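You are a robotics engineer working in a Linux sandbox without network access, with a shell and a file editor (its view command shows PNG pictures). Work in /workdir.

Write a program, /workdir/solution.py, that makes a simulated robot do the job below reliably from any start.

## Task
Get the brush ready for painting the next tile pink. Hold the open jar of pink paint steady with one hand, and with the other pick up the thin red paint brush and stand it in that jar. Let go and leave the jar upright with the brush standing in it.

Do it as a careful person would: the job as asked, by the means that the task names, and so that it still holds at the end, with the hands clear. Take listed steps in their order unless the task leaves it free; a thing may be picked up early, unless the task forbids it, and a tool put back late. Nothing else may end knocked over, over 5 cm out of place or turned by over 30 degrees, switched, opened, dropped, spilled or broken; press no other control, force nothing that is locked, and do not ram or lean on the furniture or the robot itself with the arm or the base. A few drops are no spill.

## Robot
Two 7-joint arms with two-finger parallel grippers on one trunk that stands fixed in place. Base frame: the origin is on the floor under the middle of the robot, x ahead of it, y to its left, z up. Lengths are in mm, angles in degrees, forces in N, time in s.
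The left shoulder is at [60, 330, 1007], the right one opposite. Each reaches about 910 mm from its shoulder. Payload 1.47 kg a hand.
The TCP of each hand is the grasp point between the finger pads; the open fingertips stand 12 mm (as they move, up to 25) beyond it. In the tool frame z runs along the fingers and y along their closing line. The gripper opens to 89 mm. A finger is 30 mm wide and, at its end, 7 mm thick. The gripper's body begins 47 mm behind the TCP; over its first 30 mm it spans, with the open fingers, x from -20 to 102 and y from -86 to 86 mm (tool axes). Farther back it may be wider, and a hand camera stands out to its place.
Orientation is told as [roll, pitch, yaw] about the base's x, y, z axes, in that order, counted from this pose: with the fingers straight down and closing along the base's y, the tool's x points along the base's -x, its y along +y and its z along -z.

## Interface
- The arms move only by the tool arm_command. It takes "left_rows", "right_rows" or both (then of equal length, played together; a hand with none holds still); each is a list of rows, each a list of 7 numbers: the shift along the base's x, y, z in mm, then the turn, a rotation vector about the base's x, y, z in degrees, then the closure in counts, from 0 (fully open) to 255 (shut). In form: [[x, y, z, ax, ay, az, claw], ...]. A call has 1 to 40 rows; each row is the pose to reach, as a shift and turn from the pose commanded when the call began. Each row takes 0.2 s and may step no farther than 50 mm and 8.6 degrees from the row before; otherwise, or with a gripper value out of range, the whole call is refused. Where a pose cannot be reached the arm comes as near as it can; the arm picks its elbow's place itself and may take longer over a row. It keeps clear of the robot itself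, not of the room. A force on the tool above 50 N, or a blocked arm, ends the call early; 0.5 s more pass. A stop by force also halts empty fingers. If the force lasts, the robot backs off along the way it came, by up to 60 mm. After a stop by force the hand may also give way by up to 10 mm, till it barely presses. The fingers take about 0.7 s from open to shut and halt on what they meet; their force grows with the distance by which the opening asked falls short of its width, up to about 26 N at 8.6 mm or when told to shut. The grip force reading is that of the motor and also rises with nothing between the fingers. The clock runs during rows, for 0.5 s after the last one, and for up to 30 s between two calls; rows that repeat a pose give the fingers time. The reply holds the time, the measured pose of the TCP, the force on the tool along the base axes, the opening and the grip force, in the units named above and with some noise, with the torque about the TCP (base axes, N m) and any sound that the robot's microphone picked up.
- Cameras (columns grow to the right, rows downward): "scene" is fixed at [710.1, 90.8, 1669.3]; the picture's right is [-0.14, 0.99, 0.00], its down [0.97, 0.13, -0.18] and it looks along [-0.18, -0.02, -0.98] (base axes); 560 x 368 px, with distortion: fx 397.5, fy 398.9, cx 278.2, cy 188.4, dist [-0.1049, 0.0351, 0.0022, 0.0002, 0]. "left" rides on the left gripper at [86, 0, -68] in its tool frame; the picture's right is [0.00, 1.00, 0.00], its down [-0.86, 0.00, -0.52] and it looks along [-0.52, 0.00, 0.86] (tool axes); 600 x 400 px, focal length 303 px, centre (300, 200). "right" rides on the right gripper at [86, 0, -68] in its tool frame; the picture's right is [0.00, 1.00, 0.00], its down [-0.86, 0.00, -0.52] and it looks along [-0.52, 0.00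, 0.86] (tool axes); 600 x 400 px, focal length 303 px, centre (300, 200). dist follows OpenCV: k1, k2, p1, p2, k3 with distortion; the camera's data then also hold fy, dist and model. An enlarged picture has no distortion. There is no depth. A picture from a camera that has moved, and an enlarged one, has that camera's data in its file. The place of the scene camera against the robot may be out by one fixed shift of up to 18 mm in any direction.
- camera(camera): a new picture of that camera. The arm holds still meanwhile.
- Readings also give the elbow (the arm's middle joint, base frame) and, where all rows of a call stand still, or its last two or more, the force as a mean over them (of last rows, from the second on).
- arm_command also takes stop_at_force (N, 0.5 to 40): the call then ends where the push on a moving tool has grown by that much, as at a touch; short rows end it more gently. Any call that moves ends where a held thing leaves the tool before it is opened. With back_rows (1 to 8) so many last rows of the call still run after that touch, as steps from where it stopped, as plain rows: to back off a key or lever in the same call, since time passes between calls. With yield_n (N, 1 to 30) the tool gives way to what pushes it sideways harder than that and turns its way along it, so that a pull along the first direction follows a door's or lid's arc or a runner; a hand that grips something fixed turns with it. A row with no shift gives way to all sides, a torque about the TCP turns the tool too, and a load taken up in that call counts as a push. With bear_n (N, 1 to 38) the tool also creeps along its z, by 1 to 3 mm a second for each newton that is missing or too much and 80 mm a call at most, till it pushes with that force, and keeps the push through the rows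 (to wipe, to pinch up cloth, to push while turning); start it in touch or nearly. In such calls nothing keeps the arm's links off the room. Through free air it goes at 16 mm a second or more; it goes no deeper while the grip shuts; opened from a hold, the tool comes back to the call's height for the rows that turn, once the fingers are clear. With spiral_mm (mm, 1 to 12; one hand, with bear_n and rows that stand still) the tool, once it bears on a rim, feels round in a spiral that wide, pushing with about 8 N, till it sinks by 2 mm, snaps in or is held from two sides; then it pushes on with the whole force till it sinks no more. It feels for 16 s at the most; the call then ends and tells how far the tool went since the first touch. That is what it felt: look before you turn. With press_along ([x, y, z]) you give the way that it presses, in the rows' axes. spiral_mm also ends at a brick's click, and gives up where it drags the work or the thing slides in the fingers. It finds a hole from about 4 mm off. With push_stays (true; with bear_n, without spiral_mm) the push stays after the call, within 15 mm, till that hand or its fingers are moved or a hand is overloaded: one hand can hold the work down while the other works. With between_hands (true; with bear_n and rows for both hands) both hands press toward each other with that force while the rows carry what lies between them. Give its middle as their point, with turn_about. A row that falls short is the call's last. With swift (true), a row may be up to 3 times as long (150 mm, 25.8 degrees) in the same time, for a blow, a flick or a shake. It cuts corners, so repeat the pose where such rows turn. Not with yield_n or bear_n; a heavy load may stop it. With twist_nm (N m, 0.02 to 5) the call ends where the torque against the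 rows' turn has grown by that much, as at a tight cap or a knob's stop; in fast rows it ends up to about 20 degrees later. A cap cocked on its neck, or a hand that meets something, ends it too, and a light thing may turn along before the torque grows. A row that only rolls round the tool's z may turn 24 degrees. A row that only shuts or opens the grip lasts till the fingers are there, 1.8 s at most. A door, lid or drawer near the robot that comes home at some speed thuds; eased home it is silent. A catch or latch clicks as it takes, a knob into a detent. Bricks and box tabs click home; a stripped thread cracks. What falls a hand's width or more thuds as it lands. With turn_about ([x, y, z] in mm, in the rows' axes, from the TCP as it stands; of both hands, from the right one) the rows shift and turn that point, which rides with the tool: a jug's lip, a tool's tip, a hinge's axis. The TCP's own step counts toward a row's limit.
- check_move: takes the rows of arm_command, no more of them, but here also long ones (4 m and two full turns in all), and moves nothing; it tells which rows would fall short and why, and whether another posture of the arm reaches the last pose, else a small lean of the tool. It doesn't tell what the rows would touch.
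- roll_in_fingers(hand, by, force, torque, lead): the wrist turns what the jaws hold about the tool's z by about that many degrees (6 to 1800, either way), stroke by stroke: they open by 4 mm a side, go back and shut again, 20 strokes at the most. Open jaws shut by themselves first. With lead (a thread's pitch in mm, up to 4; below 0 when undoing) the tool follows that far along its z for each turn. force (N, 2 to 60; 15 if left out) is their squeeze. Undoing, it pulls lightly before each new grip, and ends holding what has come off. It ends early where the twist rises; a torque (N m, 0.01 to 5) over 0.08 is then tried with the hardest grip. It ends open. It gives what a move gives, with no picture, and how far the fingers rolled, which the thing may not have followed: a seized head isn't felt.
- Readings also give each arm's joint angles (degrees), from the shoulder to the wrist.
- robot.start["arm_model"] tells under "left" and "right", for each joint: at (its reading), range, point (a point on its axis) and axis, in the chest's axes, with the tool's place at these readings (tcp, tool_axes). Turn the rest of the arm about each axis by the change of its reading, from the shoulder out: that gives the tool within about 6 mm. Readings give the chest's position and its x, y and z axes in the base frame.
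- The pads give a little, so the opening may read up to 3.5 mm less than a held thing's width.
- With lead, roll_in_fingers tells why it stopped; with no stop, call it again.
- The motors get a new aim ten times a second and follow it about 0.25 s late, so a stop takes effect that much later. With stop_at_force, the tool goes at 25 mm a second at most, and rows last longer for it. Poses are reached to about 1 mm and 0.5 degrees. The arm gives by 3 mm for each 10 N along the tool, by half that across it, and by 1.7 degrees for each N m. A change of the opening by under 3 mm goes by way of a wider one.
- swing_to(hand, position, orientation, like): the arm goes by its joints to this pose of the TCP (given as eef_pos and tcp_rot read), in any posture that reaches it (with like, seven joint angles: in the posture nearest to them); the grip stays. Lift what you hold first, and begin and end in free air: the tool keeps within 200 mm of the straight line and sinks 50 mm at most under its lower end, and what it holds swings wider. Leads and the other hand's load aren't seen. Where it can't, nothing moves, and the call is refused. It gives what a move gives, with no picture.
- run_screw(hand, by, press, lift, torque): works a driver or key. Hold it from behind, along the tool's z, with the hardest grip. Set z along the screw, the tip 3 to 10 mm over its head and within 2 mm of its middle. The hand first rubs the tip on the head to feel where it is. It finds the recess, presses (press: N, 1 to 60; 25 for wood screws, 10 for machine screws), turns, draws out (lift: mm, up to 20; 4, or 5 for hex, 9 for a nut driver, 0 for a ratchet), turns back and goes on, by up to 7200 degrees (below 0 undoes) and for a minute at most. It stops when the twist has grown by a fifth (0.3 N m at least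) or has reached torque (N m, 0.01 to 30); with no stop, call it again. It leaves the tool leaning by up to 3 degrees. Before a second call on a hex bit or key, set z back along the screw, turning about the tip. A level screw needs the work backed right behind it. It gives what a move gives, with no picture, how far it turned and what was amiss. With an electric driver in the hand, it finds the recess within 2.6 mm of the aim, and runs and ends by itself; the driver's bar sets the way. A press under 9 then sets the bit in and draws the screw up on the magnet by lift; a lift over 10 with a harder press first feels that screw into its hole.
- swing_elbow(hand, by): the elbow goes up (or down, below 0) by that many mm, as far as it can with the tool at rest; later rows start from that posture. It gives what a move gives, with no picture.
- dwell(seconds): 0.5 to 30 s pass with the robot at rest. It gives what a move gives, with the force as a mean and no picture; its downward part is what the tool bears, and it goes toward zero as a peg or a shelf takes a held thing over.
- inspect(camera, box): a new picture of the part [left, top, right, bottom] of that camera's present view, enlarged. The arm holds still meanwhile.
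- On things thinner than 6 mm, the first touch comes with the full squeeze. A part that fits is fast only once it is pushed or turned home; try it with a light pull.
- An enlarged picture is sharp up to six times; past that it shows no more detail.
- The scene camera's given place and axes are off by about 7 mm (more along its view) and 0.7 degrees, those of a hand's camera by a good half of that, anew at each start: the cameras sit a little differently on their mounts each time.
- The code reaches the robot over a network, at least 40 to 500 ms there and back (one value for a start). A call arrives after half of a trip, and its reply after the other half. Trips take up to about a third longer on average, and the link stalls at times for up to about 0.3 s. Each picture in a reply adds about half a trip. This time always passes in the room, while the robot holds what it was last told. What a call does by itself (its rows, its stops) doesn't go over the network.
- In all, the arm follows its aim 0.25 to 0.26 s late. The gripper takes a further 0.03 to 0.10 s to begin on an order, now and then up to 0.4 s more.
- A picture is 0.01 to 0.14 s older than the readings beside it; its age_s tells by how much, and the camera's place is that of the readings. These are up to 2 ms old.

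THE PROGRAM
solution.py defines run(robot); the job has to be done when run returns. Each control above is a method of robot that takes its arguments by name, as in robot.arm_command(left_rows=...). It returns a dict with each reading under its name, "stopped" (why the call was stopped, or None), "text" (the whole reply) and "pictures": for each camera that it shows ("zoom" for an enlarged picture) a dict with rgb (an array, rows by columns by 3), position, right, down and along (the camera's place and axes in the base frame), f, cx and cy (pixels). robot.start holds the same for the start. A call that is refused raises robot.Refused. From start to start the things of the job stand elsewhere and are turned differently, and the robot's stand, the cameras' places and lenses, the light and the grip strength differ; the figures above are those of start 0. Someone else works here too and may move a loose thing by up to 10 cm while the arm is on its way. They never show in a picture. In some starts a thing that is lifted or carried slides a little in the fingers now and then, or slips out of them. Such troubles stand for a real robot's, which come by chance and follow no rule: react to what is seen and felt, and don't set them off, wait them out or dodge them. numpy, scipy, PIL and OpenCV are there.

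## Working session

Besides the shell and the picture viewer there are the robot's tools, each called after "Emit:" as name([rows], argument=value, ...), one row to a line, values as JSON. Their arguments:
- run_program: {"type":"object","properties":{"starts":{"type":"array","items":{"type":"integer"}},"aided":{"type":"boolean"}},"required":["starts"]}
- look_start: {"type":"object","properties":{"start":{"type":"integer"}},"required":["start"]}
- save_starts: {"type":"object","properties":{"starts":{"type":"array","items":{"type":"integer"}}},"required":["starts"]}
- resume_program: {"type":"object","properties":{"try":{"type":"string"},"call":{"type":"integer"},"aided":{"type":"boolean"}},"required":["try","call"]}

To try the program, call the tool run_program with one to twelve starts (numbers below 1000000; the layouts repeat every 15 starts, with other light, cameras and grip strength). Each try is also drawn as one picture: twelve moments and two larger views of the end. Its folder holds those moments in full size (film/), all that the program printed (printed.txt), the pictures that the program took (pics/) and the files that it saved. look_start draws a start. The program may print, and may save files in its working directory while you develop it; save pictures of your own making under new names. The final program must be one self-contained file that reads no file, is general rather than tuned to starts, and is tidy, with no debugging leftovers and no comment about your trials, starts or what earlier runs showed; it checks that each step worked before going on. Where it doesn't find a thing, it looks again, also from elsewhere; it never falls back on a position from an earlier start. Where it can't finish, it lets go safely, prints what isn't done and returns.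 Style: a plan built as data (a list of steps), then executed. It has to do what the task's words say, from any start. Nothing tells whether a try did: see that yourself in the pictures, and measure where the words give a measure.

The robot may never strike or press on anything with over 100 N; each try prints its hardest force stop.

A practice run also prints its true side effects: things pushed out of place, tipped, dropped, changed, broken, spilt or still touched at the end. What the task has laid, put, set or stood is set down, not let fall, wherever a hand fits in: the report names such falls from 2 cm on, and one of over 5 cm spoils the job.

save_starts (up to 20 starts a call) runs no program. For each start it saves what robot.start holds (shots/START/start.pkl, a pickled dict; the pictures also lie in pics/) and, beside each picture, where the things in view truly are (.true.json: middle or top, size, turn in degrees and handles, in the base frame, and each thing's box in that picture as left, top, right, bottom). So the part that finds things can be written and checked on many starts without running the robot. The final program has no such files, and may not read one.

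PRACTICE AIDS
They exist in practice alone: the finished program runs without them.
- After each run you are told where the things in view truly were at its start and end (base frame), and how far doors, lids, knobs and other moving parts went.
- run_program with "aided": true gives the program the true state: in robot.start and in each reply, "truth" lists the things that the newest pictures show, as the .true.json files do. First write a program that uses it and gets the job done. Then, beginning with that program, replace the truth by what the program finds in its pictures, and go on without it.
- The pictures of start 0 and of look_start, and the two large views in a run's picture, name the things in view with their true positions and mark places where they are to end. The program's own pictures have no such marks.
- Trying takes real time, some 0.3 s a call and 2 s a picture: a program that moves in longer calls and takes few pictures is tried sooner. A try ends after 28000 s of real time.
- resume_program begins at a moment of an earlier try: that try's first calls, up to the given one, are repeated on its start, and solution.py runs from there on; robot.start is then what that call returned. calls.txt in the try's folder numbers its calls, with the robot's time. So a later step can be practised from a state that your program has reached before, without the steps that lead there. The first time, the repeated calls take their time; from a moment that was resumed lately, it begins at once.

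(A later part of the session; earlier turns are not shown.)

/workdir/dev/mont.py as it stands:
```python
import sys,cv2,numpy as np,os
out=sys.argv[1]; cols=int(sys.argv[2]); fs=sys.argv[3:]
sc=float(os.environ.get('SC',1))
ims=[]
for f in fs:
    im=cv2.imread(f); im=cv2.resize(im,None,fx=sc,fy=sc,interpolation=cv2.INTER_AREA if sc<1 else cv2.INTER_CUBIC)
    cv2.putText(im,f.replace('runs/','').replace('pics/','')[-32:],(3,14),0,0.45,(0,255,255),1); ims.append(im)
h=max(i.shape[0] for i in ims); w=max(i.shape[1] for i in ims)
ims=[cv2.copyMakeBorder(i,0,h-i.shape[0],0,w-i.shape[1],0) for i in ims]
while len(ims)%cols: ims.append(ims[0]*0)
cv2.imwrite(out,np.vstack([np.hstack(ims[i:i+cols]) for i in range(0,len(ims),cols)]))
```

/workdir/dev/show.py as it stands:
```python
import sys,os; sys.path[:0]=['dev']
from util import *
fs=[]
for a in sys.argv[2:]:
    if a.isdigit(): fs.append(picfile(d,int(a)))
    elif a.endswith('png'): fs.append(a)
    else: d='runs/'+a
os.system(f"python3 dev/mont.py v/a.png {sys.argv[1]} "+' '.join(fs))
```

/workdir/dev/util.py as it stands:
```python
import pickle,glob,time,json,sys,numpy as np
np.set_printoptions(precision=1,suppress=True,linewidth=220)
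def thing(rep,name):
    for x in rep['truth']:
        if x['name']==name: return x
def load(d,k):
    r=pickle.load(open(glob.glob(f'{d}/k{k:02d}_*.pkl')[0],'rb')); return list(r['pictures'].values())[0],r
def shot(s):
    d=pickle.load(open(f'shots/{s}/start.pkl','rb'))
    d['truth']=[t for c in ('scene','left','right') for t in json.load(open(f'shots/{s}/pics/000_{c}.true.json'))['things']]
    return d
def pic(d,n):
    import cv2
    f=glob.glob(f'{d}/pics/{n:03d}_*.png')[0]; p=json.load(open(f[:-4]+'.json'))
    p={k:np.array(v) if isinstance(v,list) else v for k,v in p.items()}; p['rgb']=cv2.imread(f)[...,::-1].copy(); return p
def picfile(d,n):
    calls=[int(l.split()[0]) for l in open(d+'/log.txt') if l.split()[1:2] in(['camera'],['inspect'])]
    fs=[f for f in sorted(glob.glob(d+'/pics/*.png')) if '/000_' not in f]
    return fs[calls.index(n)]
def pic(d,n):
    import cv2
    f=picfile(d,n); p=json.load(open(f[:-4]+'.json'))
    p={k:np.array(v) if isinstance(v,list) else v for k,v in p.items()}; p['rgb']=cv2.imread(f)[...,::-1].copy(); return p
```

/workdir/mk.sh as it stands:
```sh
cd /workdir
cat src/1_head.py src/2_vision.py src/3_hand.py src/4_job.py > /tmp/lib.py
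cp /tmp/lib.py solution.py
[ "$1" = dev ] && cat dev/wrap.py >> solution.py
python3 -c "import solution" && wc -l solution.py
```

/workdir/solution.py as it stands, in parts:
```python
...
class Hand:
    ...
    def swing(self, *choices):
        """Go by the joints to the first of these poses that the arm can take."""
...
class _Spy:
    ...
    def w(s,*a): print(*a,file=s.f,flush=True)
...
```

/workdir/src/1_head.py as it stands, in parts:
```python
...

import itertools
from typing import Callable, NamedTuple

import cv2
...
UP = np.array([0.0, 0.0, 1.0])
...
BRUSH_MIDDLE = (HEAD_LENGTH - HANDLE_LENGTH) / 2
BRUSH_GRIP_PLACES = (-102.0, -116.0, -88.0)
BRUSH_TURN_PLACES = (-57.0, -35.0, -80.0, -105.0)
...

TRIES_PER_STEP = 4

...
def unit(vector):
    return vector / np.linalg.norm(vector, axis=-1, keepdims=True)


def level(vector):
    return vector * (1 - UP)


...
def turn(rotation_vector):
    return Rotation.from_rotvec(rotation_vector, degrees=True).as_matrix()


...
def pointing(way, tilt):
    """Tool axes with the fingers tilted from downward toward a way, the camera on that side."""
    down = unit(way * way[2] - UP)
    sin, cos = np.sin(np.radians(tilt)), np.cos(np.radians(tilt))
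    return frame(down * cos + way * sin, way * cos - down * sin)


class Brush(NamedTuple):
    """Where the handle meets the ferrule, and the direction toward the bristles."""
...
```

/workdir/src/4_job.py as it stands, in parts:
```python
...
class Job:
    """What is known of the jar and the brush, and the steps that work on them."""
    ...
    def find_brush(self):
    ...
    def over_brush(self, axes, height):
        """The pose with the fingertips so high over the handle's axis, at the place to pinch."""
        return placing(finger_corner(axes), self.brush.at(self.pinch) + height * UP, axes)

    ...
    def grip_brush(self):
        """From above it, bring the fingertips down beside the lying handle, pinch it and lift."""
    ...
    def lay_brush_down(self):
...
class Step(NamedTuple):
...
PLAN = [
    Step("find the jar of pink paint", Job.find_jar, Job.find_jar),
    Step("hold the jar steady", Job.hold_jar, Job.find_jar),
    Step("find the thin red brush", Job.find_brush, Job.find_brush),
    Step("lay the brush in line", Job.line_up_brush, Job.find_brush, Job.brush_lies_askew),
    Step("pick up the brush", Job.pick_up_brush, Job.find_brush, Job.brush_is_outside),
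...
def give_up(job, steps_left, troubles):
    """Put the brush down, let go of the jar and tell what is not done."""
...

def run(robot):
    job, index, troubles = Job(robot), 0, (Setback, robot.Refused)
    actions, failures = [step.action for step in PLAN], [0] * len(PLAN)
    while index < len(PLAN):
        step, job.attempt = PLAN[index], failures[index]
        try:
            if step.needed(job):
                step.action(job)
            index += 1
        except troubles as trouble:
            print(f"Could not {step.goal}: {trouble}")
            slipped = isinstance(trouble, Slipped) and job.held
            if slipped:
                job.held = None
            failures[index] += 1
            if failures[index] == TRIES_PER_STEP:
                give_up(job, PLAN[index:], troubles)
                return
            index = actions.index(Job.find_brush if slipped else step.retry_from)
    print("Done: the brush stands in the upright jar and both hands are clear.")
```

Emit:
run_program(starts=[32,33,34,35,36,37,38,39], aided=true)

```text
start 32: the program ran to its end; ended at 119 s after 65 calls; force stops 0; side effects: none; picture: runs/007_start32/film.png
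truly, at the start (base frame, mm): paint jar middle [805.0, 128.0, 756.0], turned -84.0 degrees; fine paint brush middle [545.0, -126.0, 723.0], turned -43.0 degrees; sanding disc middle [540.0, -235.0, 720.0], turned -135.0 degrees; folding palette middle [592.0, -172.0, 728.0], turned -135.0 degrees; spray bottle button middle [629.0, -400.0, 861.0], slid to -0.0 (shut 0.0, open 4.0); flat paint brush middle [610.0, -273.0, 737.0], turned -70.0 degrees; spray head middle [629.0, -400.0, 788.0], turned -115.0 degrees
truly, at the end (base frame, mm): paint jar middle [807.0, 130.0, 756.0], turned -83.0 degrees; fine paint brush middle [780.0, 123.0, 815.0], turned 126.0 degrees; paint pot cap middle [826.0, 44.0, 763.0], turned 10.0 degrees; paint pot cap middle [803.0, 18.0, 763.0], turned 19.0 degrees; paint pot middle [826.0, 44.0, 746.0], turned 10.0 degrees; bubble wrap middle [897.0, 180.0, 724.0], its own corners [[921.0, 229.0, 739.0], [857.0, 153.0, 735.0], [876.0, 131.0, 738.0], [939.0, 206.0, 735.0]], 90% lying open; paint pot middle [803.0, 18.0, 746.0], turned 19.0 degrees; paint pot cap middle [851.0, 22.0, 763.0], turned 1.0 degrees; bear dish middle [724.0, -28.0, 736.0], turned -139.0 degrees; paint pot cap middle [876.0, 1.0, 763.0], turned -8.0 degrees; panda tile middle [804.0, -38.0, 730.0], turned -137.0 degrees; tissue middle [977.0, 144.0, 725.0], its own corners [[999.0, 184.0, 725.0], [935.0, 128.0, 724.0], [956.0, 104.0, 725.0], [1020.0, 160.0, 725.0]], 100% lying open; paint pot rack middle [876.0, -23.0, 733.0], turned -131.0 degrees; piglet tile middle [759.0, -134.0, 730.0], turned -143.0 degrees; paint pot cap middle [900.0, -21.0, 763.0], turned -17.0 degrees; paint pot middle [900.0, -21.0, 746.0], turned -17.0 degrees
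truly, parts that move: spray bottle button slides from 0 (shut) to 4 (open) mm: -0 at the start, -0 to -0 on the way, -0 at the end; palette lid turns from 0 (shut) to 180 (open) degrees: 180 at the start, 180 to 180 on the way, 180 at the end
DROP 5 0.56
Could not stand the brush in the jar: left the tool
Done: the brush stands in the upright jar and both hands are clear.

start 33: the program ran to its end; ended at 171 s after 100 calls; force stops 0; side effects: none; picture: runs/007_start33/film.png
truly, at the start (base frame, mm): paint jar middle [809.0, 135.0, 754.0], turned -147.0 degrees; fine paint brush middle [545.0, -126.0, 723.0], turned -43.0 degrees; sanding disc middle [540.0, -235.0, 720.0], turned -135.0 degrees; spray bottle button middle [629.0, -399.0, 861.0], slid to -0.0 (shut 0.0, open 4.0); folding palette middle [592.0, -172.0, 728.0], turned -135.0 degrees
truly, at the end (base frame, mm): paint jar middle [809.0, 135.0, 754.0], turned -147.0 degrees; fine paint brush middle [793.0, 110.0, 814.0], turned 146.0 degrees; bear dish middle [724.0, -27.0, 736.0], turned -139.0 degrees; paint pot cap middle [803.0, 18.0, 763.0], turned 19.0 degrees; paint pot cap middle [826.0, 44.0, 763.0], turned 10.0 degrees; paint pot middle [803.0, 18.0, 746.0], turned 19.0 degrees; paint pot middle [826.0, 44.0, 746.0], turned 10.0 degrees; bubble wrap middle [897.0, 180.0, 724.0], its own corners [[921.0, 230.0, 739.0], [857.0, 154.0, 735.0], [876.0, 131.0, 738.0], [939.0, 206.0, 735.0]], 90% lying open; paint pot cap middle [851.0, 23.0, 763.0], turned 1.0 degrees; panda tile middle [804.0, -38.0, 730.0], turned -137.0 degrees; paint pot cap middle [876.0, 1.0, 763.0], turned -8.0 degrees; piglet tile middle [759.0, -133.0, 730.0], turned -143.0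 degrees; paint pot middle [876.0, 1.0, 746.0], turned -8.0 degrees; cutting mat middle [746.0, -159.0, 721.0], turned -135.0 degrees; paint pot cap middle [900.0, -21.0, 763.0], turned -17.0 degrees; paint pot rack middle [876.0, -23.0, 733.0], turned -131.0 degrees
truly, parts that move: spray bottle button slides from 0 (shut) to 4 (open) mm: -0 at the start, -0 to -0 on the way, -0 at the end; palette lid turns from 0 (shut) to 180 (open) degrees: 180 at the start, 180 to 180 on the way, 180 at the end
DROP 2 0.29
Could not carry the brush over the jar: left the tool
Done: the brush stands in the upright jar and both hands are clear.

start 34: the program ran to its end; ended at 171 s after 101 calls; force stops 0; side effects: none; picture: runs/007_start34/film.png
truly, at the start (base frame, mm): paint jar middle [796.0, 125.0, 756.0], turned -40.0 degrees; fine paint brush middle [545.0, -126.0, 723.0], turned -43.0 degrees; sanding disc middle [540.0, -235.0, 720.0], turned -135.0 degrees; folding palette middle [592.0, -172.0, 728.0], turned -135.0 degrees; spray bottle button middle [629.0, -399.0, 861.0], slid to -0.0 (shut 0.0, open 4.0); flat paint brush middle [610.0, -273.0, 737.0], turned -70.0 degrees; spray head middle [629.0, -399.0, 788.0], turned -115.0 degrees; palette lid middle [665.0, -246.0, 725.0], turned to 180.0 degrees (shut 0.0, open 180.0); spray bottle middle [629.0, -399.0, 780.0], turned -115.0 degrees; marker middle [652.0, -344.0, 729.0], turned -48.0 degrees; round paint brush middle [717.0, -223.0, 736.0], turned 97.0 degrees; marker cap middle [706.0, -296.0, 730.0], turned -48.0 degrees; bear dish middle [724.0, -27.0, 736.0], turned -139.0 degrees; cutting mat middle [746.0, -159.0, 721.0], turned -135.0 degrees; piglet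 tile middle [759.0, -133.0, 730.0], turned -143.0 degrees; paint tube middle [690.0, -362.0, 729.0], turned -98.0 degrees
truly, at the end (base frame, mm): paint jar middle [798.0, 127.0, 756.0], turned -38.0 degrees; fine paint brush middle [787.0, 103.0, 815.0], turned -134.0 degrees; bear dish middle [724.0, -27.0, 736.0], turned -140.0 degrees; paint pot cap middle [803.0, 18.0, 763.0], turned 19.0 degrees; paint pot cap middle [826.0, 44.0, 763.0], turned 10.0 degrees; paint pot middle [803.0, 18.0, 746.0], turned 19.0 degrees; paint pot middle [826.0, 44.0, 746.0], turned 10.0 degrees; bubble wrap middle [897.0, 180.0, 724.0], its own corners [[921.0, 230.0, 739.0], [857.0, 154.0, 735.0], [876.0, 131.0, 738.0], [939.0, 206.0, 735.0]], 90% lying open; panda tile middle [804.0, -38.0, 730.0], turned -137.0 degrees; paint pot cap middle [851.0, 23.0, 763.0], turned 1.0 degrees; piglet tile middle [759.0, -133.0, 730.0], turned -143.0 degrees; paint pot cap middle [876.0, 1.0, 763.0], turned -8.0 degrees; folding palette middle [592.0, -172.0, 728.0], turned -135.0 degrees; cutting mat middle [746.0, -159.0, 721.0], turned -135.0 degrees; paint pot middle [876.0, 1.0, 746.0], turned -8.0 degrees; cow tile middle [854.0, -79.0, 730.0], turned -147.0 degrees
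truly, parts that move: spray bottle button slides from 0 (shut) to 4 (open) mm: -0 at the start, -0 to -0 on the way, -0 at the end; palette lid turns from 0 (shut) to 180 (open) degrees: 180 at the start, 180 to 180 on the way, 180 at the end
DROP 3 0.72
Could not carry the brush over the jar: left the tool
Done: the brush stands in the upright jar and both hands are clear.

start 35: the program ran to its end; ended at 164 s after 100 calls; force stops 0; side effects: none; picture: runs/007_start35/film.png
truly, at the start (base frame, mm): paint jar middle [738.0, 78.0, 754.0], turned 169.0 degrees; fine paint brush middle [510.0, -161.0, 723.0], turned -43.0 degrees; sanding disc middle [504.0, -271.0, 720.0], turned -135.0 degrees; folding palette middle [556.0, -208.0, 728.0], turned -135.0 degrees; spray bottle button middle [594.0, -435.0, 861.0], slid to -0.0 (shut 0.0, open 4.0); flat paint brush middle [575.0, -308.0, 737.0], turned -70.0 degrees; spray head middle [594.0, -435.0, 788.0], turned -115.0 degrees; palette lid middle [630.0, -281.0, 725.0], turned to 180.0 degrees (shut 0.0, open 180.0); spray bottle middle [594.0, -435.0, 780.0], turned -115.0 degrees; round paint brush middle [682.0, -259.0, 736.0], turned 97.0 degrees; marker middle [616.0, -379.0, 729.0], turned -48.0 degrees; marker cap middle [671.0, -331.0, 730.0], turned -48.0 degrees; bear dish middle [688.0, -63.0, 736.0], turned -139.0 degrees; cutting mat middle [711.0, -194.0, 721.0], turned -135.0 degrees; piglet tile middle [723.0, -169.0, 730.0], turned -143.0 degrees; paint tube middle [654.0, -398.0, 729.0], turned -98.0 degrees
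truly, at the end (base frame, mm): paint jar middle [739.0, 80.0, 754.0], turned 170.0 degrees; fine paint brush middle [722.0, 55.0, 813.0], turned 129.0 degrees; bear dish middle [688.0, -63.0, 736.0], turned -139.0 degrees; paint pot cap middle [768.0, -17.0, 763.0], turned 19.0 degrees; paint pot cap middle [791.0, 9.0, 763.0], turned 10.0 degrees; paint pot middle [791.0, 9.0, 746.0], turned 10.0 degrees; paint pot middle [768.0, -17.0, 746.0], turned 19.0 degrees; bubble wrap middle [862.0, 145.0, 724.0], its own corners [[885.0, 194.0, 739.0], [822.0, 118.0, 735.0], [840.0, 95.0, 738.0], [903.0, 171.0, 735.0]], 90% lying open; panda tile middle [768.0, -73.0, 730.0], turned -137.0 degrees; paint pot cap middle [816.0, -13.0, 763.0], turned 1.0 degrees; folding palette middle [559.0, -209.0, 728.0], turned -134.0 degrees; piglet tile middle [723.0, -169.0, 730.0], turned -143.0 degrees; cutting mat middle [711.0, -194.0, 721.0], turned -135.0 degrees; paint pot cap middle [840.0, -34.0, 763.0], turned -8.0 degrees; paint pot middle [840.0, -35.0, 746.0], turned -8.0 degrees; cow tile middle [819.0, -114.0, 730.0], turned -147.0 degrees
truly, parts that move: spray bottle button slides from 0 (shut) to 4 (open) mm: -0 at the start, -0 to -0 on the way, -0 at the end; palette lid turns from 0 (shut) to 180 (open) degrees: 180 at the start, 180 to 180 on the way, 180 at the end
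DROP 2 0.25
Could not carry the brush over the jar: left the tool
Done: the brush stands in the upright jar and both hands are clear.

start 36: the program ran to its end; ended at 154 s after 100 calls; force stops 0; side effects: none; picture: runs/007_start36/film.png
truly, at the start (base frame, mm): paint jar middle [841.0, 157.0, 756.0], turned 127.0 degrees; fine paint brush middle [581.0, -90.0, 723.0], turned -43.0 degrees; sanding disc middle [575.0, -200.0, 720.0], turned -135.0 degrees
truly, at the end (base frame, mm): paint jar middle [843.0, 159.0, 756.0], turned 127.0 degrees; fine paint brush middle [827.0, 138.0, 816.0], turned 140.0 degrees; bear dish middle [759.0, 8.0, 736.0], turned -139.0 degrees; paint pot cap middle [838.0, 53.0, 763.0], turned 19.0 degrees; paint pot cap middle [862.0, 80.0, 763.0], turned 10.0 degrees; paint pot middle [862.0, 80.0, 746.0], turned 10.0 degrees; paint pot middle [838.0, 53.0, 746.0], turned 19.0 degrees; bubble wrap middle [933.0, 215.0, 724.0], its own corners [[956.0, 265.0, 739.0], [893.0, 189.0, 735.0], [911.0, 166.0, 738.0], [974.0, 241.0, 735.0]], 90% lying open; panda tile middle [839.0, -2.0, 730.0], turned -137.0 degrees; paint pot cap middle [886.0, 58.0, 763.0], turned 1.0 degrees; piglet tile middle [794.0, -98.0, 730.0], turned -143.0 degrees; paint pot cap middle [911.0, 36.0, 763.0], turned -8.0 degrees; cutting mat middle [782.0, -123.0, 721.0], turned -135.0 degrees; paint pot middle [911.0, 36.0, 746.0], turned -8.0 degrees; folding palette middle [627.0, -137.0, 728.0], turned -135.0 degrees; cow tile middle [890.0, -43.0, 730.0], turned -147.0 degrees
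truly, parts that move: palette lid turns from 0 (shut) to 180 (open) degrees: 180 at the start, 180 to 180 on the way, 180 at the end; spray bottle button slides from 0 (shut) to 4 (open) mm: -0 at the start, -0 to -0 on the way, -0 at the end
DROP 2 0.52
Could not carry the brush over the jar: left the tool
Done: the brush stands in the upright jar and both hands are clear.

start 37: the program ran to its end; ended at 248 s after 158 calls; force stops 0; side effects: none; picture: runs/007_start37/film.png
truly, at the start (base frame, mm): paint jar middle [833.0, 173.0, 754.0], turned 32.0 degrees; fine paint brush middle [581.0, -90.0, 723.0], turned -43.0 degrees; sanding disc middle [575.0, -200.0, 720.0], turned -135.0 degrees; folding palette middle [627.0, -137.0, 728.0], turned -135.0 degrees; flat paint brush middle [646.0, -238.0, 737.0], turned -70.0 degrees; spray bottle middle [665.0, -364.0, 780.0], turned -115.0 degrees; palette lid middle [700.0, -210.0, 725.0], turned to 180.0 degrees (shut 0.0, open 180.0); marker middle [687.0, -308.0, 729.0], turned -48.0 degrees; round paint brush middle [752.0, -188.0, 736.0], turned 97.0 degrees
truly, at the end (base frame, mm): paint jar middle [833.0, 173.0, 754.0], turned 33.0 degrees; fine paint brush middle [727.0, 67.0, 723.0], turned 123.0 degrees; bear dish middle [765.0, 6.0, 736.0], turned -141.0 degrees; paint pot cap middle [838.0, 53.0, 763.0], turned 19.0 degrees; paint pot middle [838.0, 53.0, 746.0], turned 19.0 degrees; paint pot cap middle [862.0, 80.0, 763.0], turned 10.0 degrees; panda tile middle [839.0, -2.0, 730.0], turned -137.0 degrees; paint pot middle [862.0, 80.0, 746.0], turned 10.0 degrees; piglet tile middle [794.0, -98.0, 730.0], turned -143.0 degrees; paint pot cap middle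 [886.0, 58.0, 763.0], turned 1.0 degrees; folding palette middle [627.0, -137.0, 728.0], turned -135.0 degrees; paint pot middle [886.0, 58.0, 746.0], turned 1.0 degrees; cutting mat middle [782.0, -123.0, 721.0], turned -135.0 degrees; bubble wrap middle [933.0, 215.0, 724.0], its own corners [[956.0, 265.0, 739.0], [893.0, 189.0, 735.0], [911.0, 166.0, 738.0], [974.0, 241.0, 735.0]], 90% lying open; paint pot cap middle [911.0, 36.0, 763.0], turned -8.0 degrees; paint pot middle [911.0, 36.0, 746.0], turned -8.0 degrees
truly, parts that move: palette lid turns from 0 (shut) to 180 (open) degrees: 180 at the start, 180 to 180 on the way, 180 at the end
DROP 4 0.9
Could not carry the brush over the jar: left the tool
Could not pick up the brush: the right hand met something on its way
Could not pick up the brush: stopped in row 6 (right hand): the held thing left the tool; the commanded pose is now the measured one
Could not pick up the brush: the fingers did not close on the brush
Could not pick up the brush: the fingers did not close on the brush
Not done: pick up the brush; carry the brush over the jar; stand the brush in the jar; let go of the brush; let go of the jar; see the brush stand in the upright jar

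start 38: the program ran to its end; ended at 149 s after 100 calls; force stops 0; side effects: none; picture: runs/007_start38/film.png
truly, at the start (base frame, mm): paint jar middle [803.0, 121.0, 756.0], turned -19.0 degrees; fine paint brush middle [545.0, -126.0, 723.0], turned -43.0 degrees; sanding disc middle [540.0, -235.0, 720.0], turned -135.0 degrees; spray bottle button middle [629.0, -399.0, 861.0], slid to -0.0 (shut 0.0, open 4.0); folding palette middle [592.0, -172.0, 728.0], turned -135.0 degrees; flat paint brush middle [610.0, -273.0, 737.0], turned -70.0 degrees; spray head middle [629.0, -399.0, 788.0], turned -115.0 degrees; palette lid middle [665.0, -246.0, 725.0], turned to 180.0 degrees (shut 0.0, open 180.0); spray bottle middle [629.0, -399.0, 780.0], turned -115.0 degrees; marker middle [652.0, -344.0, 729.0], turned -48.0 degrees; round paint brush middle [717.0, -223.0, 736.0], turned 97.0 degrees; marker cap middle [706.0, -296.0, 730.0], turned -48.0 degrees; paint tube middle [690.0, -362.0, 729.0], turned -98.0 degrees; cutting mat middle [746.0, -159.0, 721.0], turned -135.0 degrees; bear dish middle [724.0, -27.0, 736.0], turned -139.0 degrees; piglet tile middle [759.0, -133.0, 730.0], turned -143.0 degrees
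truly, at the end (base frame, mm): paint jar middle [804.0, 122.0, 756.0], turned -20.0 degrees; fine paint brush middle [783.0, 107.0, 816.0], turned 138.0 degrees; bear dish middle [724.0, -27.0, 736.0], turned -139.0 degrees; paint pot cap middle [803.0, 18.0, 763.0], turned 19.0 degrees; paint pot cap middle [826.0, 44.0, 763.0], turned 10.0 degrees; paint pot middle [803.0, 18.0, 746.0], turned 19.0 degrees; paint pot middle [826.0, 44.0, 746.0], turned 10.0 degrees; bubble wrap middle [897.0, 180.0, 724.0], its own corners [[921.0, 230.0, 739.0], [857.0, 154.0, 735.0], [876.0, 131.0, 738.0], [939.0, 206.0, 735.0]], 90% lying open; panda tile middle [804.0, -38.0, 730.0], turned -137.0 degrees; paint pot cap middle [851.0, 23.0, 763.0], turned 1.0 degrees; piglet tile middle [759.0, -133.0, 730.0], turned -143.0 degrees; paint pot cap middle [876.0, 1.0, 763.0], turned -8.0 degrees; paint pot middle [876.0, 1.0, 746.0], turned -8.0 degrees; cutting mat middle [746.0, -159.0, 721.0], turned -135.0 degrees; folding palette middle [595.0, -174.0, 728.0], turned -136.0 degrees; cow tile middle [854.0, -79.0, 730.0], turned -147.0 degrees
truly, parts that move: spray bottle button slides from 0 (shut) to 4 (open) mm: -0 at the start, -0 to -0 on the way, -0 at the end; palette lid turns from 0 (shut) to 180 (open) degrees: 180 at the start, 180 to 180 on the way, 180 at the end
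DROP 2 0.38
Could not carry the brush over the jar: left the tool
Done: the brush stands in the upright jar and both hands are clear.

start 39: the program ran to its end; ended at 98 s after 65 calls; force stops 0; side effects: none; picture: runs/007_start39/film.png
truly, at the start (base frame, mm): paint jar middle [794.0, 130.0, 754.0], turned 11.0 degrees; fine paint brush middle [545.0, -126.0, 723.0], turned -43.0 degrees; folding palette middle [592.0, -172.0, 728.0], turned -135.0 degrees; sanding disc middle [540.0, -235.0, 720.0], turned -135.0 degrees; flat paint brush middle [610.0, -273.0, 737.0], turned -70.0 degrees; spray bottle button middle [629.0, -400.0, 861.0], slid to -0.0 (shut 0.0, open 4.0); spray head middle [629.0, -400.0, 788.0], turned -115.0 degrees; palette lid middle [665.0, -246.0, 725.0], turned to 180.0 degrees (shut 0.0, open 180.0); round paint brush middle [717.0, -224.0, 736.0], turned 97.0 degrees; bear dish middle [724.0, -28.0, 736.0], turned -139.0 degrees; spray bottle middle [629.0, -400.0, 780.0], turned -115.0 degrees; marker middle [652.0, -344.0, 729.0], turned -48.0 degrees; cutting mat middle [746.0, -159.0, 721.0], turned -135.0 degrees; piglet tile middle [759.0, -134.0, 730.0], turned -143.0 degrees; marker cap middle [706.0, -296.0, 730.0], turned -48.0 degrees; paint tube middle [690.0, -362.0, 729.0], turned -98.0 degrees
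truly, at the end (base frame, mm): paint jar middle [795.0, 132.0, 754.0], turned 11.0 degrees; fine paint brush middle [774.0, 112.0, 813.0], turned 127.0 degrees; paint pot cap middle [826.0, 44.0, 763.0], turned 10.0 degrees; paint pot cap middle [803.0, 18.0, 763.0], turned 19.0 degrees; paint pot middle [826.0, 44.0, 746.0], turned 10.0 degrees; bubble wrap middle [897.0, 180.0, 724.0], its own corners [[921.0, 229.0, 739.0], [857.0, 153.0, 735.0], [876.0, 131.0, 738.0], [939.0, 206.0, 735.0]], 90% lying open; paint pot middle [803.0, 18.0, 746.0], turned 19.0 degrees; paint pot cap middle [851.0, 22.0, 763.0], turned 1.0 degrees; bear dish middle [724.0, -28.0, 736.0], turned -139.0 degrees; paint pot cap middle [876.0, 1.0, 763.0], turned -8.0 degrees; panda tile middle [804.0, -38.0, 730.0], turned -137.0 degrees; paint pot middle [876.0, 1.0, 746.0], turned -8.0 degrees; piglet tile middle [759.0, -134.0, 730.0], turned -143.0 degrees; paint pot rack middle [876.0, -23.0, 733.0], turned -131.0 degrees; tissue middle [977.0, 144.0, 725.0], its own corners [[999.0, 184.0, 725.0], [935.0, 128.0, 724.0], [956.0, 104.0, 725.0], [1020.0, 160.0, 725.0]], 100% lying open; paint pot cap middle [900.0, -21.0, 763.0], turned -17.0 degrees
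truly, parts that move: spray bottle button slides from 0 (shut) to 4 (open) mm: -0 at the start, -0 to -0 on the way, -0 at the end; palette lid turns from 0 (shut) to 180 (open) degrees: 180 at the start, 180 to 180 on the way, 180 at the end
DROP 5 0.85
Could not stand the brush in the jar: left the tool
Done: the brush stands in the upright jar and both hands are clear.
```

```bash
cd /workdir && sed -n '/DROP/,$p' runs/007_start37/log.txt | grep -v 'swing_to.*|\|>>' | sed "s/('p', [^)]*)//; s/mouth \[[^]]*\]//; s/JERR \[[^]]*\]//; s/q \[[^]]*\]//" | cut -c1-190 | head -90
```

```text
DROP {'n': 4, 'at': 4, 'share': 0.9040889273347228}
!! carry_brush Slipped('left the tool')
<< carry_brush  brush [762.4  11.2 908. ] hdg 62.1 tilt 158.9 held [ 92.1   0.9 125.4] [71. -0. 71.]  BERR [-1.6  0.2  1. ]
54 arm_command right_rows=3x[  0.   0.   0.   0.   0.   0. 186.] | t 87.6 [778.8, 93.8, 950.7] F [-0.3, 0.3, -0.7] gap 24.0  
55 arm_command right_rows=16x[-97.7 -62.2  58.9   0.    0.    0.  186. ] | t 91.5 [680.8, 33.5, 1008.6] F [0.6, 0.1, 0.0] gap 24.0  
56 camera camera=right  ('f', [727.0, 63.0, 723.0], 128.0, 90)
57 camera camera=left  ('f', [727.0, 63.0, 723.0], 128.0, 90)
<< look_into_jar  
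58 camera camera=right  ('f', [727.0, 63.0, 723.0], 128.0, 90)
59 camera camera=scene  ('f', [727.0, 63.0, 723.0], 128.0, 90)
62 camera camera=right  ('f', [727.0, 63.0, 723.0], 128.0, 90)
65 camera camera=right  ('f', [727.0, 63.0, 723.0], 128.0, 90)
68 camera camera=right  ('f', [727.0, 63.0, 723.0], 128.0, 90)
71 camera camera=right  ('f', [727.0, 63.0, 723.0], 128.0, 90)
<< find_brush  brush [725.7  63.2 725.7] hdg 38.7 tilt 89.6  BERR [-1.3  0.2  2.7]
74 check_move right_rows=27x[  30.3   48.3   54.8 -104.7  -79.1   93.1  186. ] every row is in reach
75 arm_command right_rows=3x[  0.   0.   0.   0.   0.   0. 221.] | t 114.1 [684.7, 30.2, 843.9] F [0.4, 0.0, 0.3] gap 12.3  
76 camera camera=right  ('f', [727.0, 63.0, 723.0], 128.0, 90)
<< confirm_brush  brush [725.7  63.2 725.3] hdg 38.7 tilt 89.6  BERR [-1.3  0.2  2.3]
77 arm_command right_rows=6x[ -0.    0.  -68.4   0.    0.    0.  221. ] stop_at_force=3.0 | t 120.0 [684.8, 30.3, 775.0] F [0.0, -0.5, 0.4] gap 12.3  
78 camera camera=right  ('f', [727.0, 63.0, 723.0], 128.0, 90)
<< confirm_brush  brush [725.8  63.2 725.7] hdg 38.6 tilt 89.6  BERR [-1.2  0.2  2.7]
79 arm_command right_rows=4x[  0.1   0.   -7.7   0.    0.    0.  221. ] stop_at_force=3.0 | t 123.6 [684.2, 30.1, 767.7] F [-1.0, -0.5, 2.2] gap 12.3  stopped in row 4 (right hand): the forc
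!! grip_brush Setback('the right hand met something on its way')
<< grip_brush  brush [725.8  63.2 725.7] hdg 38.6 tilt 89.6  BERR [-1.2  0.2  2.7]
!! pick_up_brush Setback('the right hand met something on its way')
<< pick_up_brush  brush [725.8  63.2 725.7] hdg 38.6 tilt 89.6  BERR [-1.2  0.2  2.7]
81 arm_command right_rows=11x[  0.    0.  111.2   0.    0.    0.  221. ] | t 128.6 [683.2, 30.1, 878.7] F [0.5, -0.4, 0.1] gap 12.3  
82 camera camera=right  ('f', [727.0, 63.0, 723.0], 128.0, 90)
85 camera camera=right  ('f', [727.0, 63.0, 723.0], 128.0, 90)
88 camera camera=right  ('f', [727.0, 63.0, 723.0], 128.0, 90)
91 camera camera=right  ('f', [727.0, 63.0, 723.0], 128.0, 90)
<< find_brush  brush [726.3  64.1 723.9] hdg 38.6 tilt 89.8  BERR [-0.7  1.1  0.9]
94 check_move right_rows=27x[  38.3   51.2   69.5 -104.7  -78.9   93.4  221. ] every row is in reach
95 arm_command right_rows=3x[  0.   0.   0.   0.   0.   0. 221.] | t 143.4 [674.6, 23.2, 841.9] F [0.6, 0.0, -0.1] gap 12.3  
96 camera camera=right  ('f', [727.0, 63.0, 723.0], 128.0, 90)
<< confirm_brush  brush [726.6  64.3 723.9] hdg 38.6 tilt 89.8  BERR [-0.4  1.3  0.9]
97 arm_command right_rows=6x[  0.3   0.2 -68.    0.    0.    0.  221. ] stop_at_force=3.0 | t 148.7 [674.2, 23.2, 773.7] F [0.8, 0.4, 0.2] gap 12.3  
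98 camera camera=right  ('f', [727.0, 63.0, 723.0], 128.0, 90)
<< confirm_brush  brush [726.3  64.1 724.3] hdg 38.6 tilt 89.8  BERR [-0.7  1.1  1.3]
99 arm_command right_rows=4x[ -0.2  -0.2  -7.7   0.    0.    0.  221. ] stop_at_force=3.0 | t 152.2 [674.8, 22.6, 765.9] F [-0.6, -0.7, -0.9] gap 12.3  
101 arm_command right_rows=18x[  0.   0. -22.   0.   0.   0. 221.] stop_at_force=3.0 | t 157.5 [675.1, 22.8, 748.3] F [-0.1, 0.6, 0.6] gap 12.3  stopped in row 15 (right hand): the force on 
103 arm_command right_rows=3x[  0.   0.   0.   0.   0.   0. 255.] | t 161.0 [675.0, 22.8, 748.2] F [-1.0, -0.7, -1.1] gap 5.6  
104 arm_command right_rows=6x[  0.   0.  35.   0.   0.   0. 255.] | t 162.8 [674.4, 23.0, 782.3] F [-0.2, -0.5, -0.3] gap 0.0  stopped in row 6 (right hand): the held thing left the tool; th
!! grip_brush Slipped('stopped in row 6 (right hand): the held thing left the tool; the commanded pose is now the measured one')
<< grip_brush  brush [726.3  64.1 724.3] hdg 38.6 tilt 89.8 held [101.3  -0.3 135.3] [71. -0. 71.]  BERR [-0.7  1.1  1.3]
!! pick_up_brush Slipped('stopped in row 6 (right hand): the held thing left the tool; the commanded pose is now the measured one')
<< pick_up_brush  brush [726.3  64.1 724.3] hdg 38.6 tilt 89.8 held [101.3  -0.3 135.3] [71. -0. 71.]  BERR [-0.7  1.1  1.3]
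106 arm_command right_rows=10x[  0.    0.   96.8   0.    0.    0.  255. ] | t 167.6 [674.0, 23.3, 879.5] F [0.6, -0.7, 0.0] gap 0.0  
107 camera camera=right  ('f', [725.0, 70.0, 723.0], 127.0, 90)
108 swing_to hand=right position=[794.1  36.2 963. ] orientation=[ -15.5   14.5 -167.6] REFUSED it found no way there; nothing moved
111 camera camera=right  ('f', [725.0, 70.0, 723.0], 127.0, 90)
114 camera camera=right  ('f', [725.0, 70.0, 723.0], 127.0, 90)
117 camera camera=right  ('f', [725.0, 70.0, 723.0], 127.0, 90)
<< find_brush  brush [722.5  69.4 726.5] hdg 37.2 tilt 89.9  BERR [-2.5 -0.6  3.5]
120 check_move right_rows=27x[  25.5   37.1   40.7 -105.9  -77.9   94.2  255. ] every row is in reach
121 arm_command right_rows=3x[  0.   0.   0.   0.   0.   0. 221.] | t 182.8 [691.8, 46.4, 844.9] F [0.6, 0.2, 0.3] gap 12.0  
122 camera camera=right  ('f', [725.0, 70.0, 723.0], 127.0, 90)
<< confirm_brush  brush [722.9  69.8 725.6] hdg 37.5 tilt 89.9  BERR [-2.1 -0.2  2.6]
123 arm_command right_rows=6x[  0.6   0.2 -69.    0.    0.    0.  221. ] stop_at_force=3.0 | t 188.2 [691.2, 45.5, 776.2] F [-0.2, 0.0, 0.4] gap 12.0  
124 camera camera=right  ('f', [725.0, 70.0, 723.0], 127.0, 90)
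<< confirm_brush  brush [723.1  69.9 725.7] hdg 37.2 tilt 89.8  BERR [-1.9 -0.1  2.7]
125 arm_command right_rows=4x[  0.    0.3  -7.9   0.    0.    0.  221. ] stop_at_force=3.0 | t 191.7 [690.9, 45.7, 767.8] F [-0.9, -0.2, -0.6] gap 12.0  
127 arm_command right_rows=18x[  0.   0. -22.   0.   0.   0. 221.] stop_at_force=3.0 | t 196.6 [692.4, 46.9, 751.6] F [0.5, 1.3, 0.9] gap 12.0  stopped in row 13 (right hand): the force on t
129 arm_command right_rows=3x[  0.   0.   0.   0.   0.   0. 255.] | t 200.1 [693.0, 47.3, 753.4] F [0.0, 0.6, 3.0] gap 0.0  
130 arm_command right_rows=3x[  0.   0.   0.   0.   0.   0. 221.] | t 201.6 [692.2, 46.9, 751.6] F [-0.7, -1.2, 0.4] gap 12.0  
!! grip_brush Setback('the fingers did not close on the brush')
<< grip_brush  brush [723.1  69.9 725.7] hdg 37.2 tilt 89.8  BERR [-1.9 -0.1  2.7]
!! pick_up_brush Setback('the fingers did not close on the brush')
<< pick_up_brush  brush [723.1  69.9 725.7] hdg 37.2 tilt 89.8  BERR [-1.9 -0.1  2.7]
131 arm_command right_rows=12x[  0.    0.  127.3   0.    0.    0.  221. ] | t 204.6 [693.3, 45.9, 878.7] F [-0.4, 0.5, 0.0] gap 12.0  
132 camera camera=right  ('f', [727.0, 66.0, 723.0], 123.0, 90)
135 camera camera=right  ('f', [727.0, 66.0, 723.0], 123.0, 90)
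138 camera camera=right  ('f', [727.0, 66.0, 723.0], 123.0, 90)
141 camera camera=right  ('f', [727.0, 66.0, 723.0], 123.0, 90)
<< find_brush  brush [726.7  66.6 724.6] hdg 33.0 tilt 89.9  BERR [-0.3  0.6  1.6]
144 check_move right_rows=27x[  32.3   40.5   55.6 -110.   -74.9   96.2  221. ] every row is in reach
145 arm_command right_rows=3x[  0.   0.   0.   0.   0.   0. 221.] | t 220.1 [683.3, 37.9, 842.8] F [-0.1, -0.3, -1.4] gap 12.0  
146 camera camera=right  ('f', [727.0, 66.0, 723.0], 123.0, 90)
<< confirm_brush  brush [726.6  66.4 724.8] hdg 32.9 tilt 89.9  BERR [-0.4  0.4  1.8]
147 arm_command right_rows=6x[ -0.2  -0.2 -67.8   0.    0.    0.  221. ] stop_at_force=3.0 | t 225.4 [683.6, 38.9, 774.2] F [-0.2, 0.6, 0.1] gap 12.0  
148 camera camera=right  ('f', [727.0, 66.0, 723.0], 123.0, 90)
<< confirm_brush  brush [726.5  66.3 725. ] hdg 33.0 tilt 89.8  BERR [-0.5  0.3  2. ]
149 arm_command right_rows=4x[ -0.1  -0.1  -7.9   0.    0.    0.  221. ] stop_at_force=3.0 | t 228.7 [683.0, 37.6, 766.1] F [0.4, 0.5, -0.1] gap 12.0  
151 arm_command right_rows=18x[  0.   0. -22.   0.   0.   0. 221.] stop_at_force=3.0 | t 233.3 [682.9, 38.1, 753.4] F [-1.0, -0.1, -0.5] gap 12.0  stopped in row 11 (right hand): the force o
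153 arm_command right_rows=3x[  0.   0.   0.   0.   0.   0. 255.] | t 236.8 [683.1, 38.1, 753.7] F [-0.4, -0.2, 0.5] gap 0.0  
154 arm_command right_rows=3x[  0.   0.   0.   0.   0.   0. 221.] | t 238.3 [683.1, 38.1, 753.7] F [0.0, 0.3, -0.5] gap 12.2  
!! grip_brush Setback('the fingers did not close on the brush')
<< grip_brush  brush [726.5  66.3 725. ] hdg 33.0 tilt 89.8  BERR [-0.5  0.3  2. ]
!! pick_up_brush Setback('the fingers did not close on the brush')
```

```bash
cd /workdir && SC=0.7 python3 dev/show.py 3 007_start37 71 78 98 124 148 007_start34 $(grep -A1 '>> confirm_brush' runs/007_start34/log.txt | grep camera | tail -1 | cut -d' ' -f1); for s in 33 34 35 36 38; do sed -n '/DROP/,$p' runs/007_start$s/log.txt | grep '<< grip_brush\|<< carry' | sed "s/mouth \[[^]]*\]//; s/JERR \[[^]]*\]//" | tail -2; done
```

```text
<< grip_brush  brush [ 595.9 -175.2  771.6] hdg 63.4 tilt 89.5 held [ 92.7   0.7 126.5] [71.  1. 70.]  BERR [-0.1  0.8  0.6]
<< carry_brush  brush [793.3 100.8 907.1] hdg 62.0 tilt 157.9 held [ 89.4   1.  126.7] [70.  0. 72.]  BERR [-0.7 -0.2  1.1]
<< grip_brush  brush [ 629.5 -108.1  774. ] hdg 35.1 tilt 86.4 held [ 96.3  -0.8 122.7] [71. -1. 70.]  BERR [ 0.5 -0.1  3. ]
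<< carry_brush  brush [778.5  93.5 909.8] hdg 61.6 tilt 158.0 held [ 93.1  -0.1 122.9] [70. -0. 71.]  BERR [-2.5 -0.5  0.8]
<< grip_brush  brush [ 562.3 -214.   773.1] hdg 58.9 tilt 90.0 held [ 92.5   2.8 124.5] [71.  2. 71.]  BERR [ 0.3 -1.   2.1]
<< carry_brush  brush [719.7  44.7 908.3] hdg 61.0 tilt 158.1 held [ 89.7   1.3 124.6] [70.  1. 71.]  BERR [-1.3 -1.3  1.3]
<< grip_brush  brush [ 641.2 -145.6  771.4] hdg 76.5 tilt 89.7 held [ 92.5  -1.3 126.1] [71. -1. 70.]  BERR [ 0.2 -0.6  1.4]
<< carry_brush  brush [823.6 125.5 908.2] hdg 63.4 tilt 158.7 held [ 92.   -2.  126.1] [71. -1. 70.]  BERR [-1.4 -1.5  1.2]
<< grip_brush  brush [ 600.6 -181.1  770.4] hdg 73.4 tilt 90.0 held [ 92.9   2.1 123.6] [71.  2. 71.]  BERR [-0.4 -0.1  1.4]
<< carry_brush  brush [783.   89.2 911.9] hdg 61.3 tilt 157.9 held [ 91.5   2.9 123.7] [70.  2. 71.]  BERR [-1.   0.2  0.9]
```

View /workdir/v/a.png

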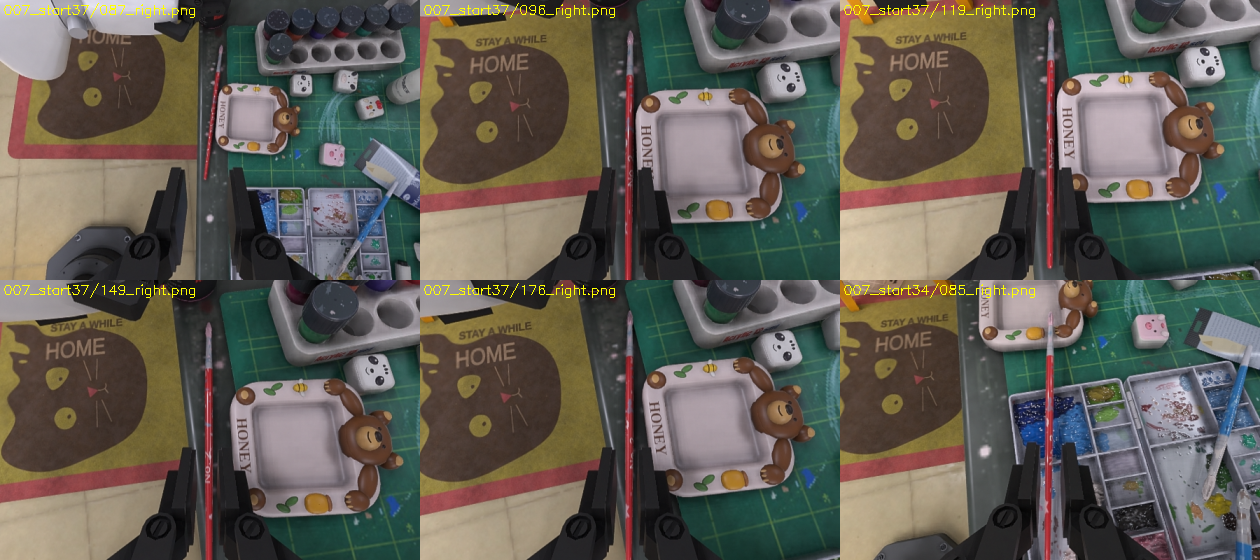

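```bash
cd /workdir && python3 - <<'E'
s=open('src/1_head.py').read()
s=s.replace("(-102.0, -116.0, -88.0)","(-102.0, -122.0, -82.0, -135.0)").replace("TRIES_PER_STEP = 4","TRIES_PER_STEP = 5")
s=s.replace("import itertools\n","import itertools\nfrom collections import Counter\n")
open('src/1_head.py','w').write(s)
s=open('src/4_job.py').read()
s=s[:s.index('def run(')]+'''def run(robot):
    job, index, troubles = Job(robot), 0, (Setback, robot.Refused)
    actions, failures = [step.action for step in PLAN], Counter()
    while index < len(PLAN):
        step = PLAN[index]
        job.attempt = failures[step]
        try:
            if step.needed(job):
                step.action(job)
            index += 1
        except troubles as trouble:
            print(f"Could not {step.goal}: {trouble}")
            failed, retry_from = step, step.retry_from
            if isinstance(trouble, Slipped) and job.held:
                failed, retry_from, job.held = Slipped, Job.find_brush, None
            failures[failed] += 1
            index = actions.index(retry_from)
            if failures[failed] == TRIES_PER_STEP:
                give_up(job, PLAN[index:], troubles)
                return
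    print("Done: the brush stands in the upright jar and both hands are clear.")
'''
open('src/4_job.py','w').write(s)
E
cat > dev/askew.py <<'E'

def _inject(spy):
    "practice only: first lay the brush askew on the palette, and pretend that the jar was moved"
    rng=np.random.default_rng(int(spy.start['pictures']['scene']['rgb'].sum()))
    k=[s.goal for s in PLAN].index("find the thin red brush")
    st={}
    def mess(j):
        if 'b' in st: return
        st['b']=1
        home=j.home; h=rng.uniform(70,290); ax=turn(h*UP)@unit(level(home.axis))
        mid=home.middle+turn(-90*UP)@home.axis*rng.uniform(45,75)+home.axis*rng.uniform(0,50); mid[2]=738
        print('ASKEW',round(h)); j.home=Brush(mid-BRUSH_MIDDLE*ax,ax); j.pinch=-57
        try:
            j.brush_hand.swing(j.over_brush(pointing(j.brush.axis,0),90)); j.grip_brush(); j.lay_brush_down()
        finally: j.home=home
        spy.w('DROP'); j.find_brush()
    def shift(j):
        if 'j' not in st: st['j']=1; j.mouth=j.mouth+np.r_[rng.uniform(-60,0),rng.uniform(-60,60),0]
    PLAN.insert(k+1,Step('mess',mess,PLAN[k].action)); PLAN.insert(1,Step('shift',shift,PLAN[0].action))
E
sh mk.sh dev; cat dev/askew.py >> solution.py
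```

```text
1018 solution.py
```

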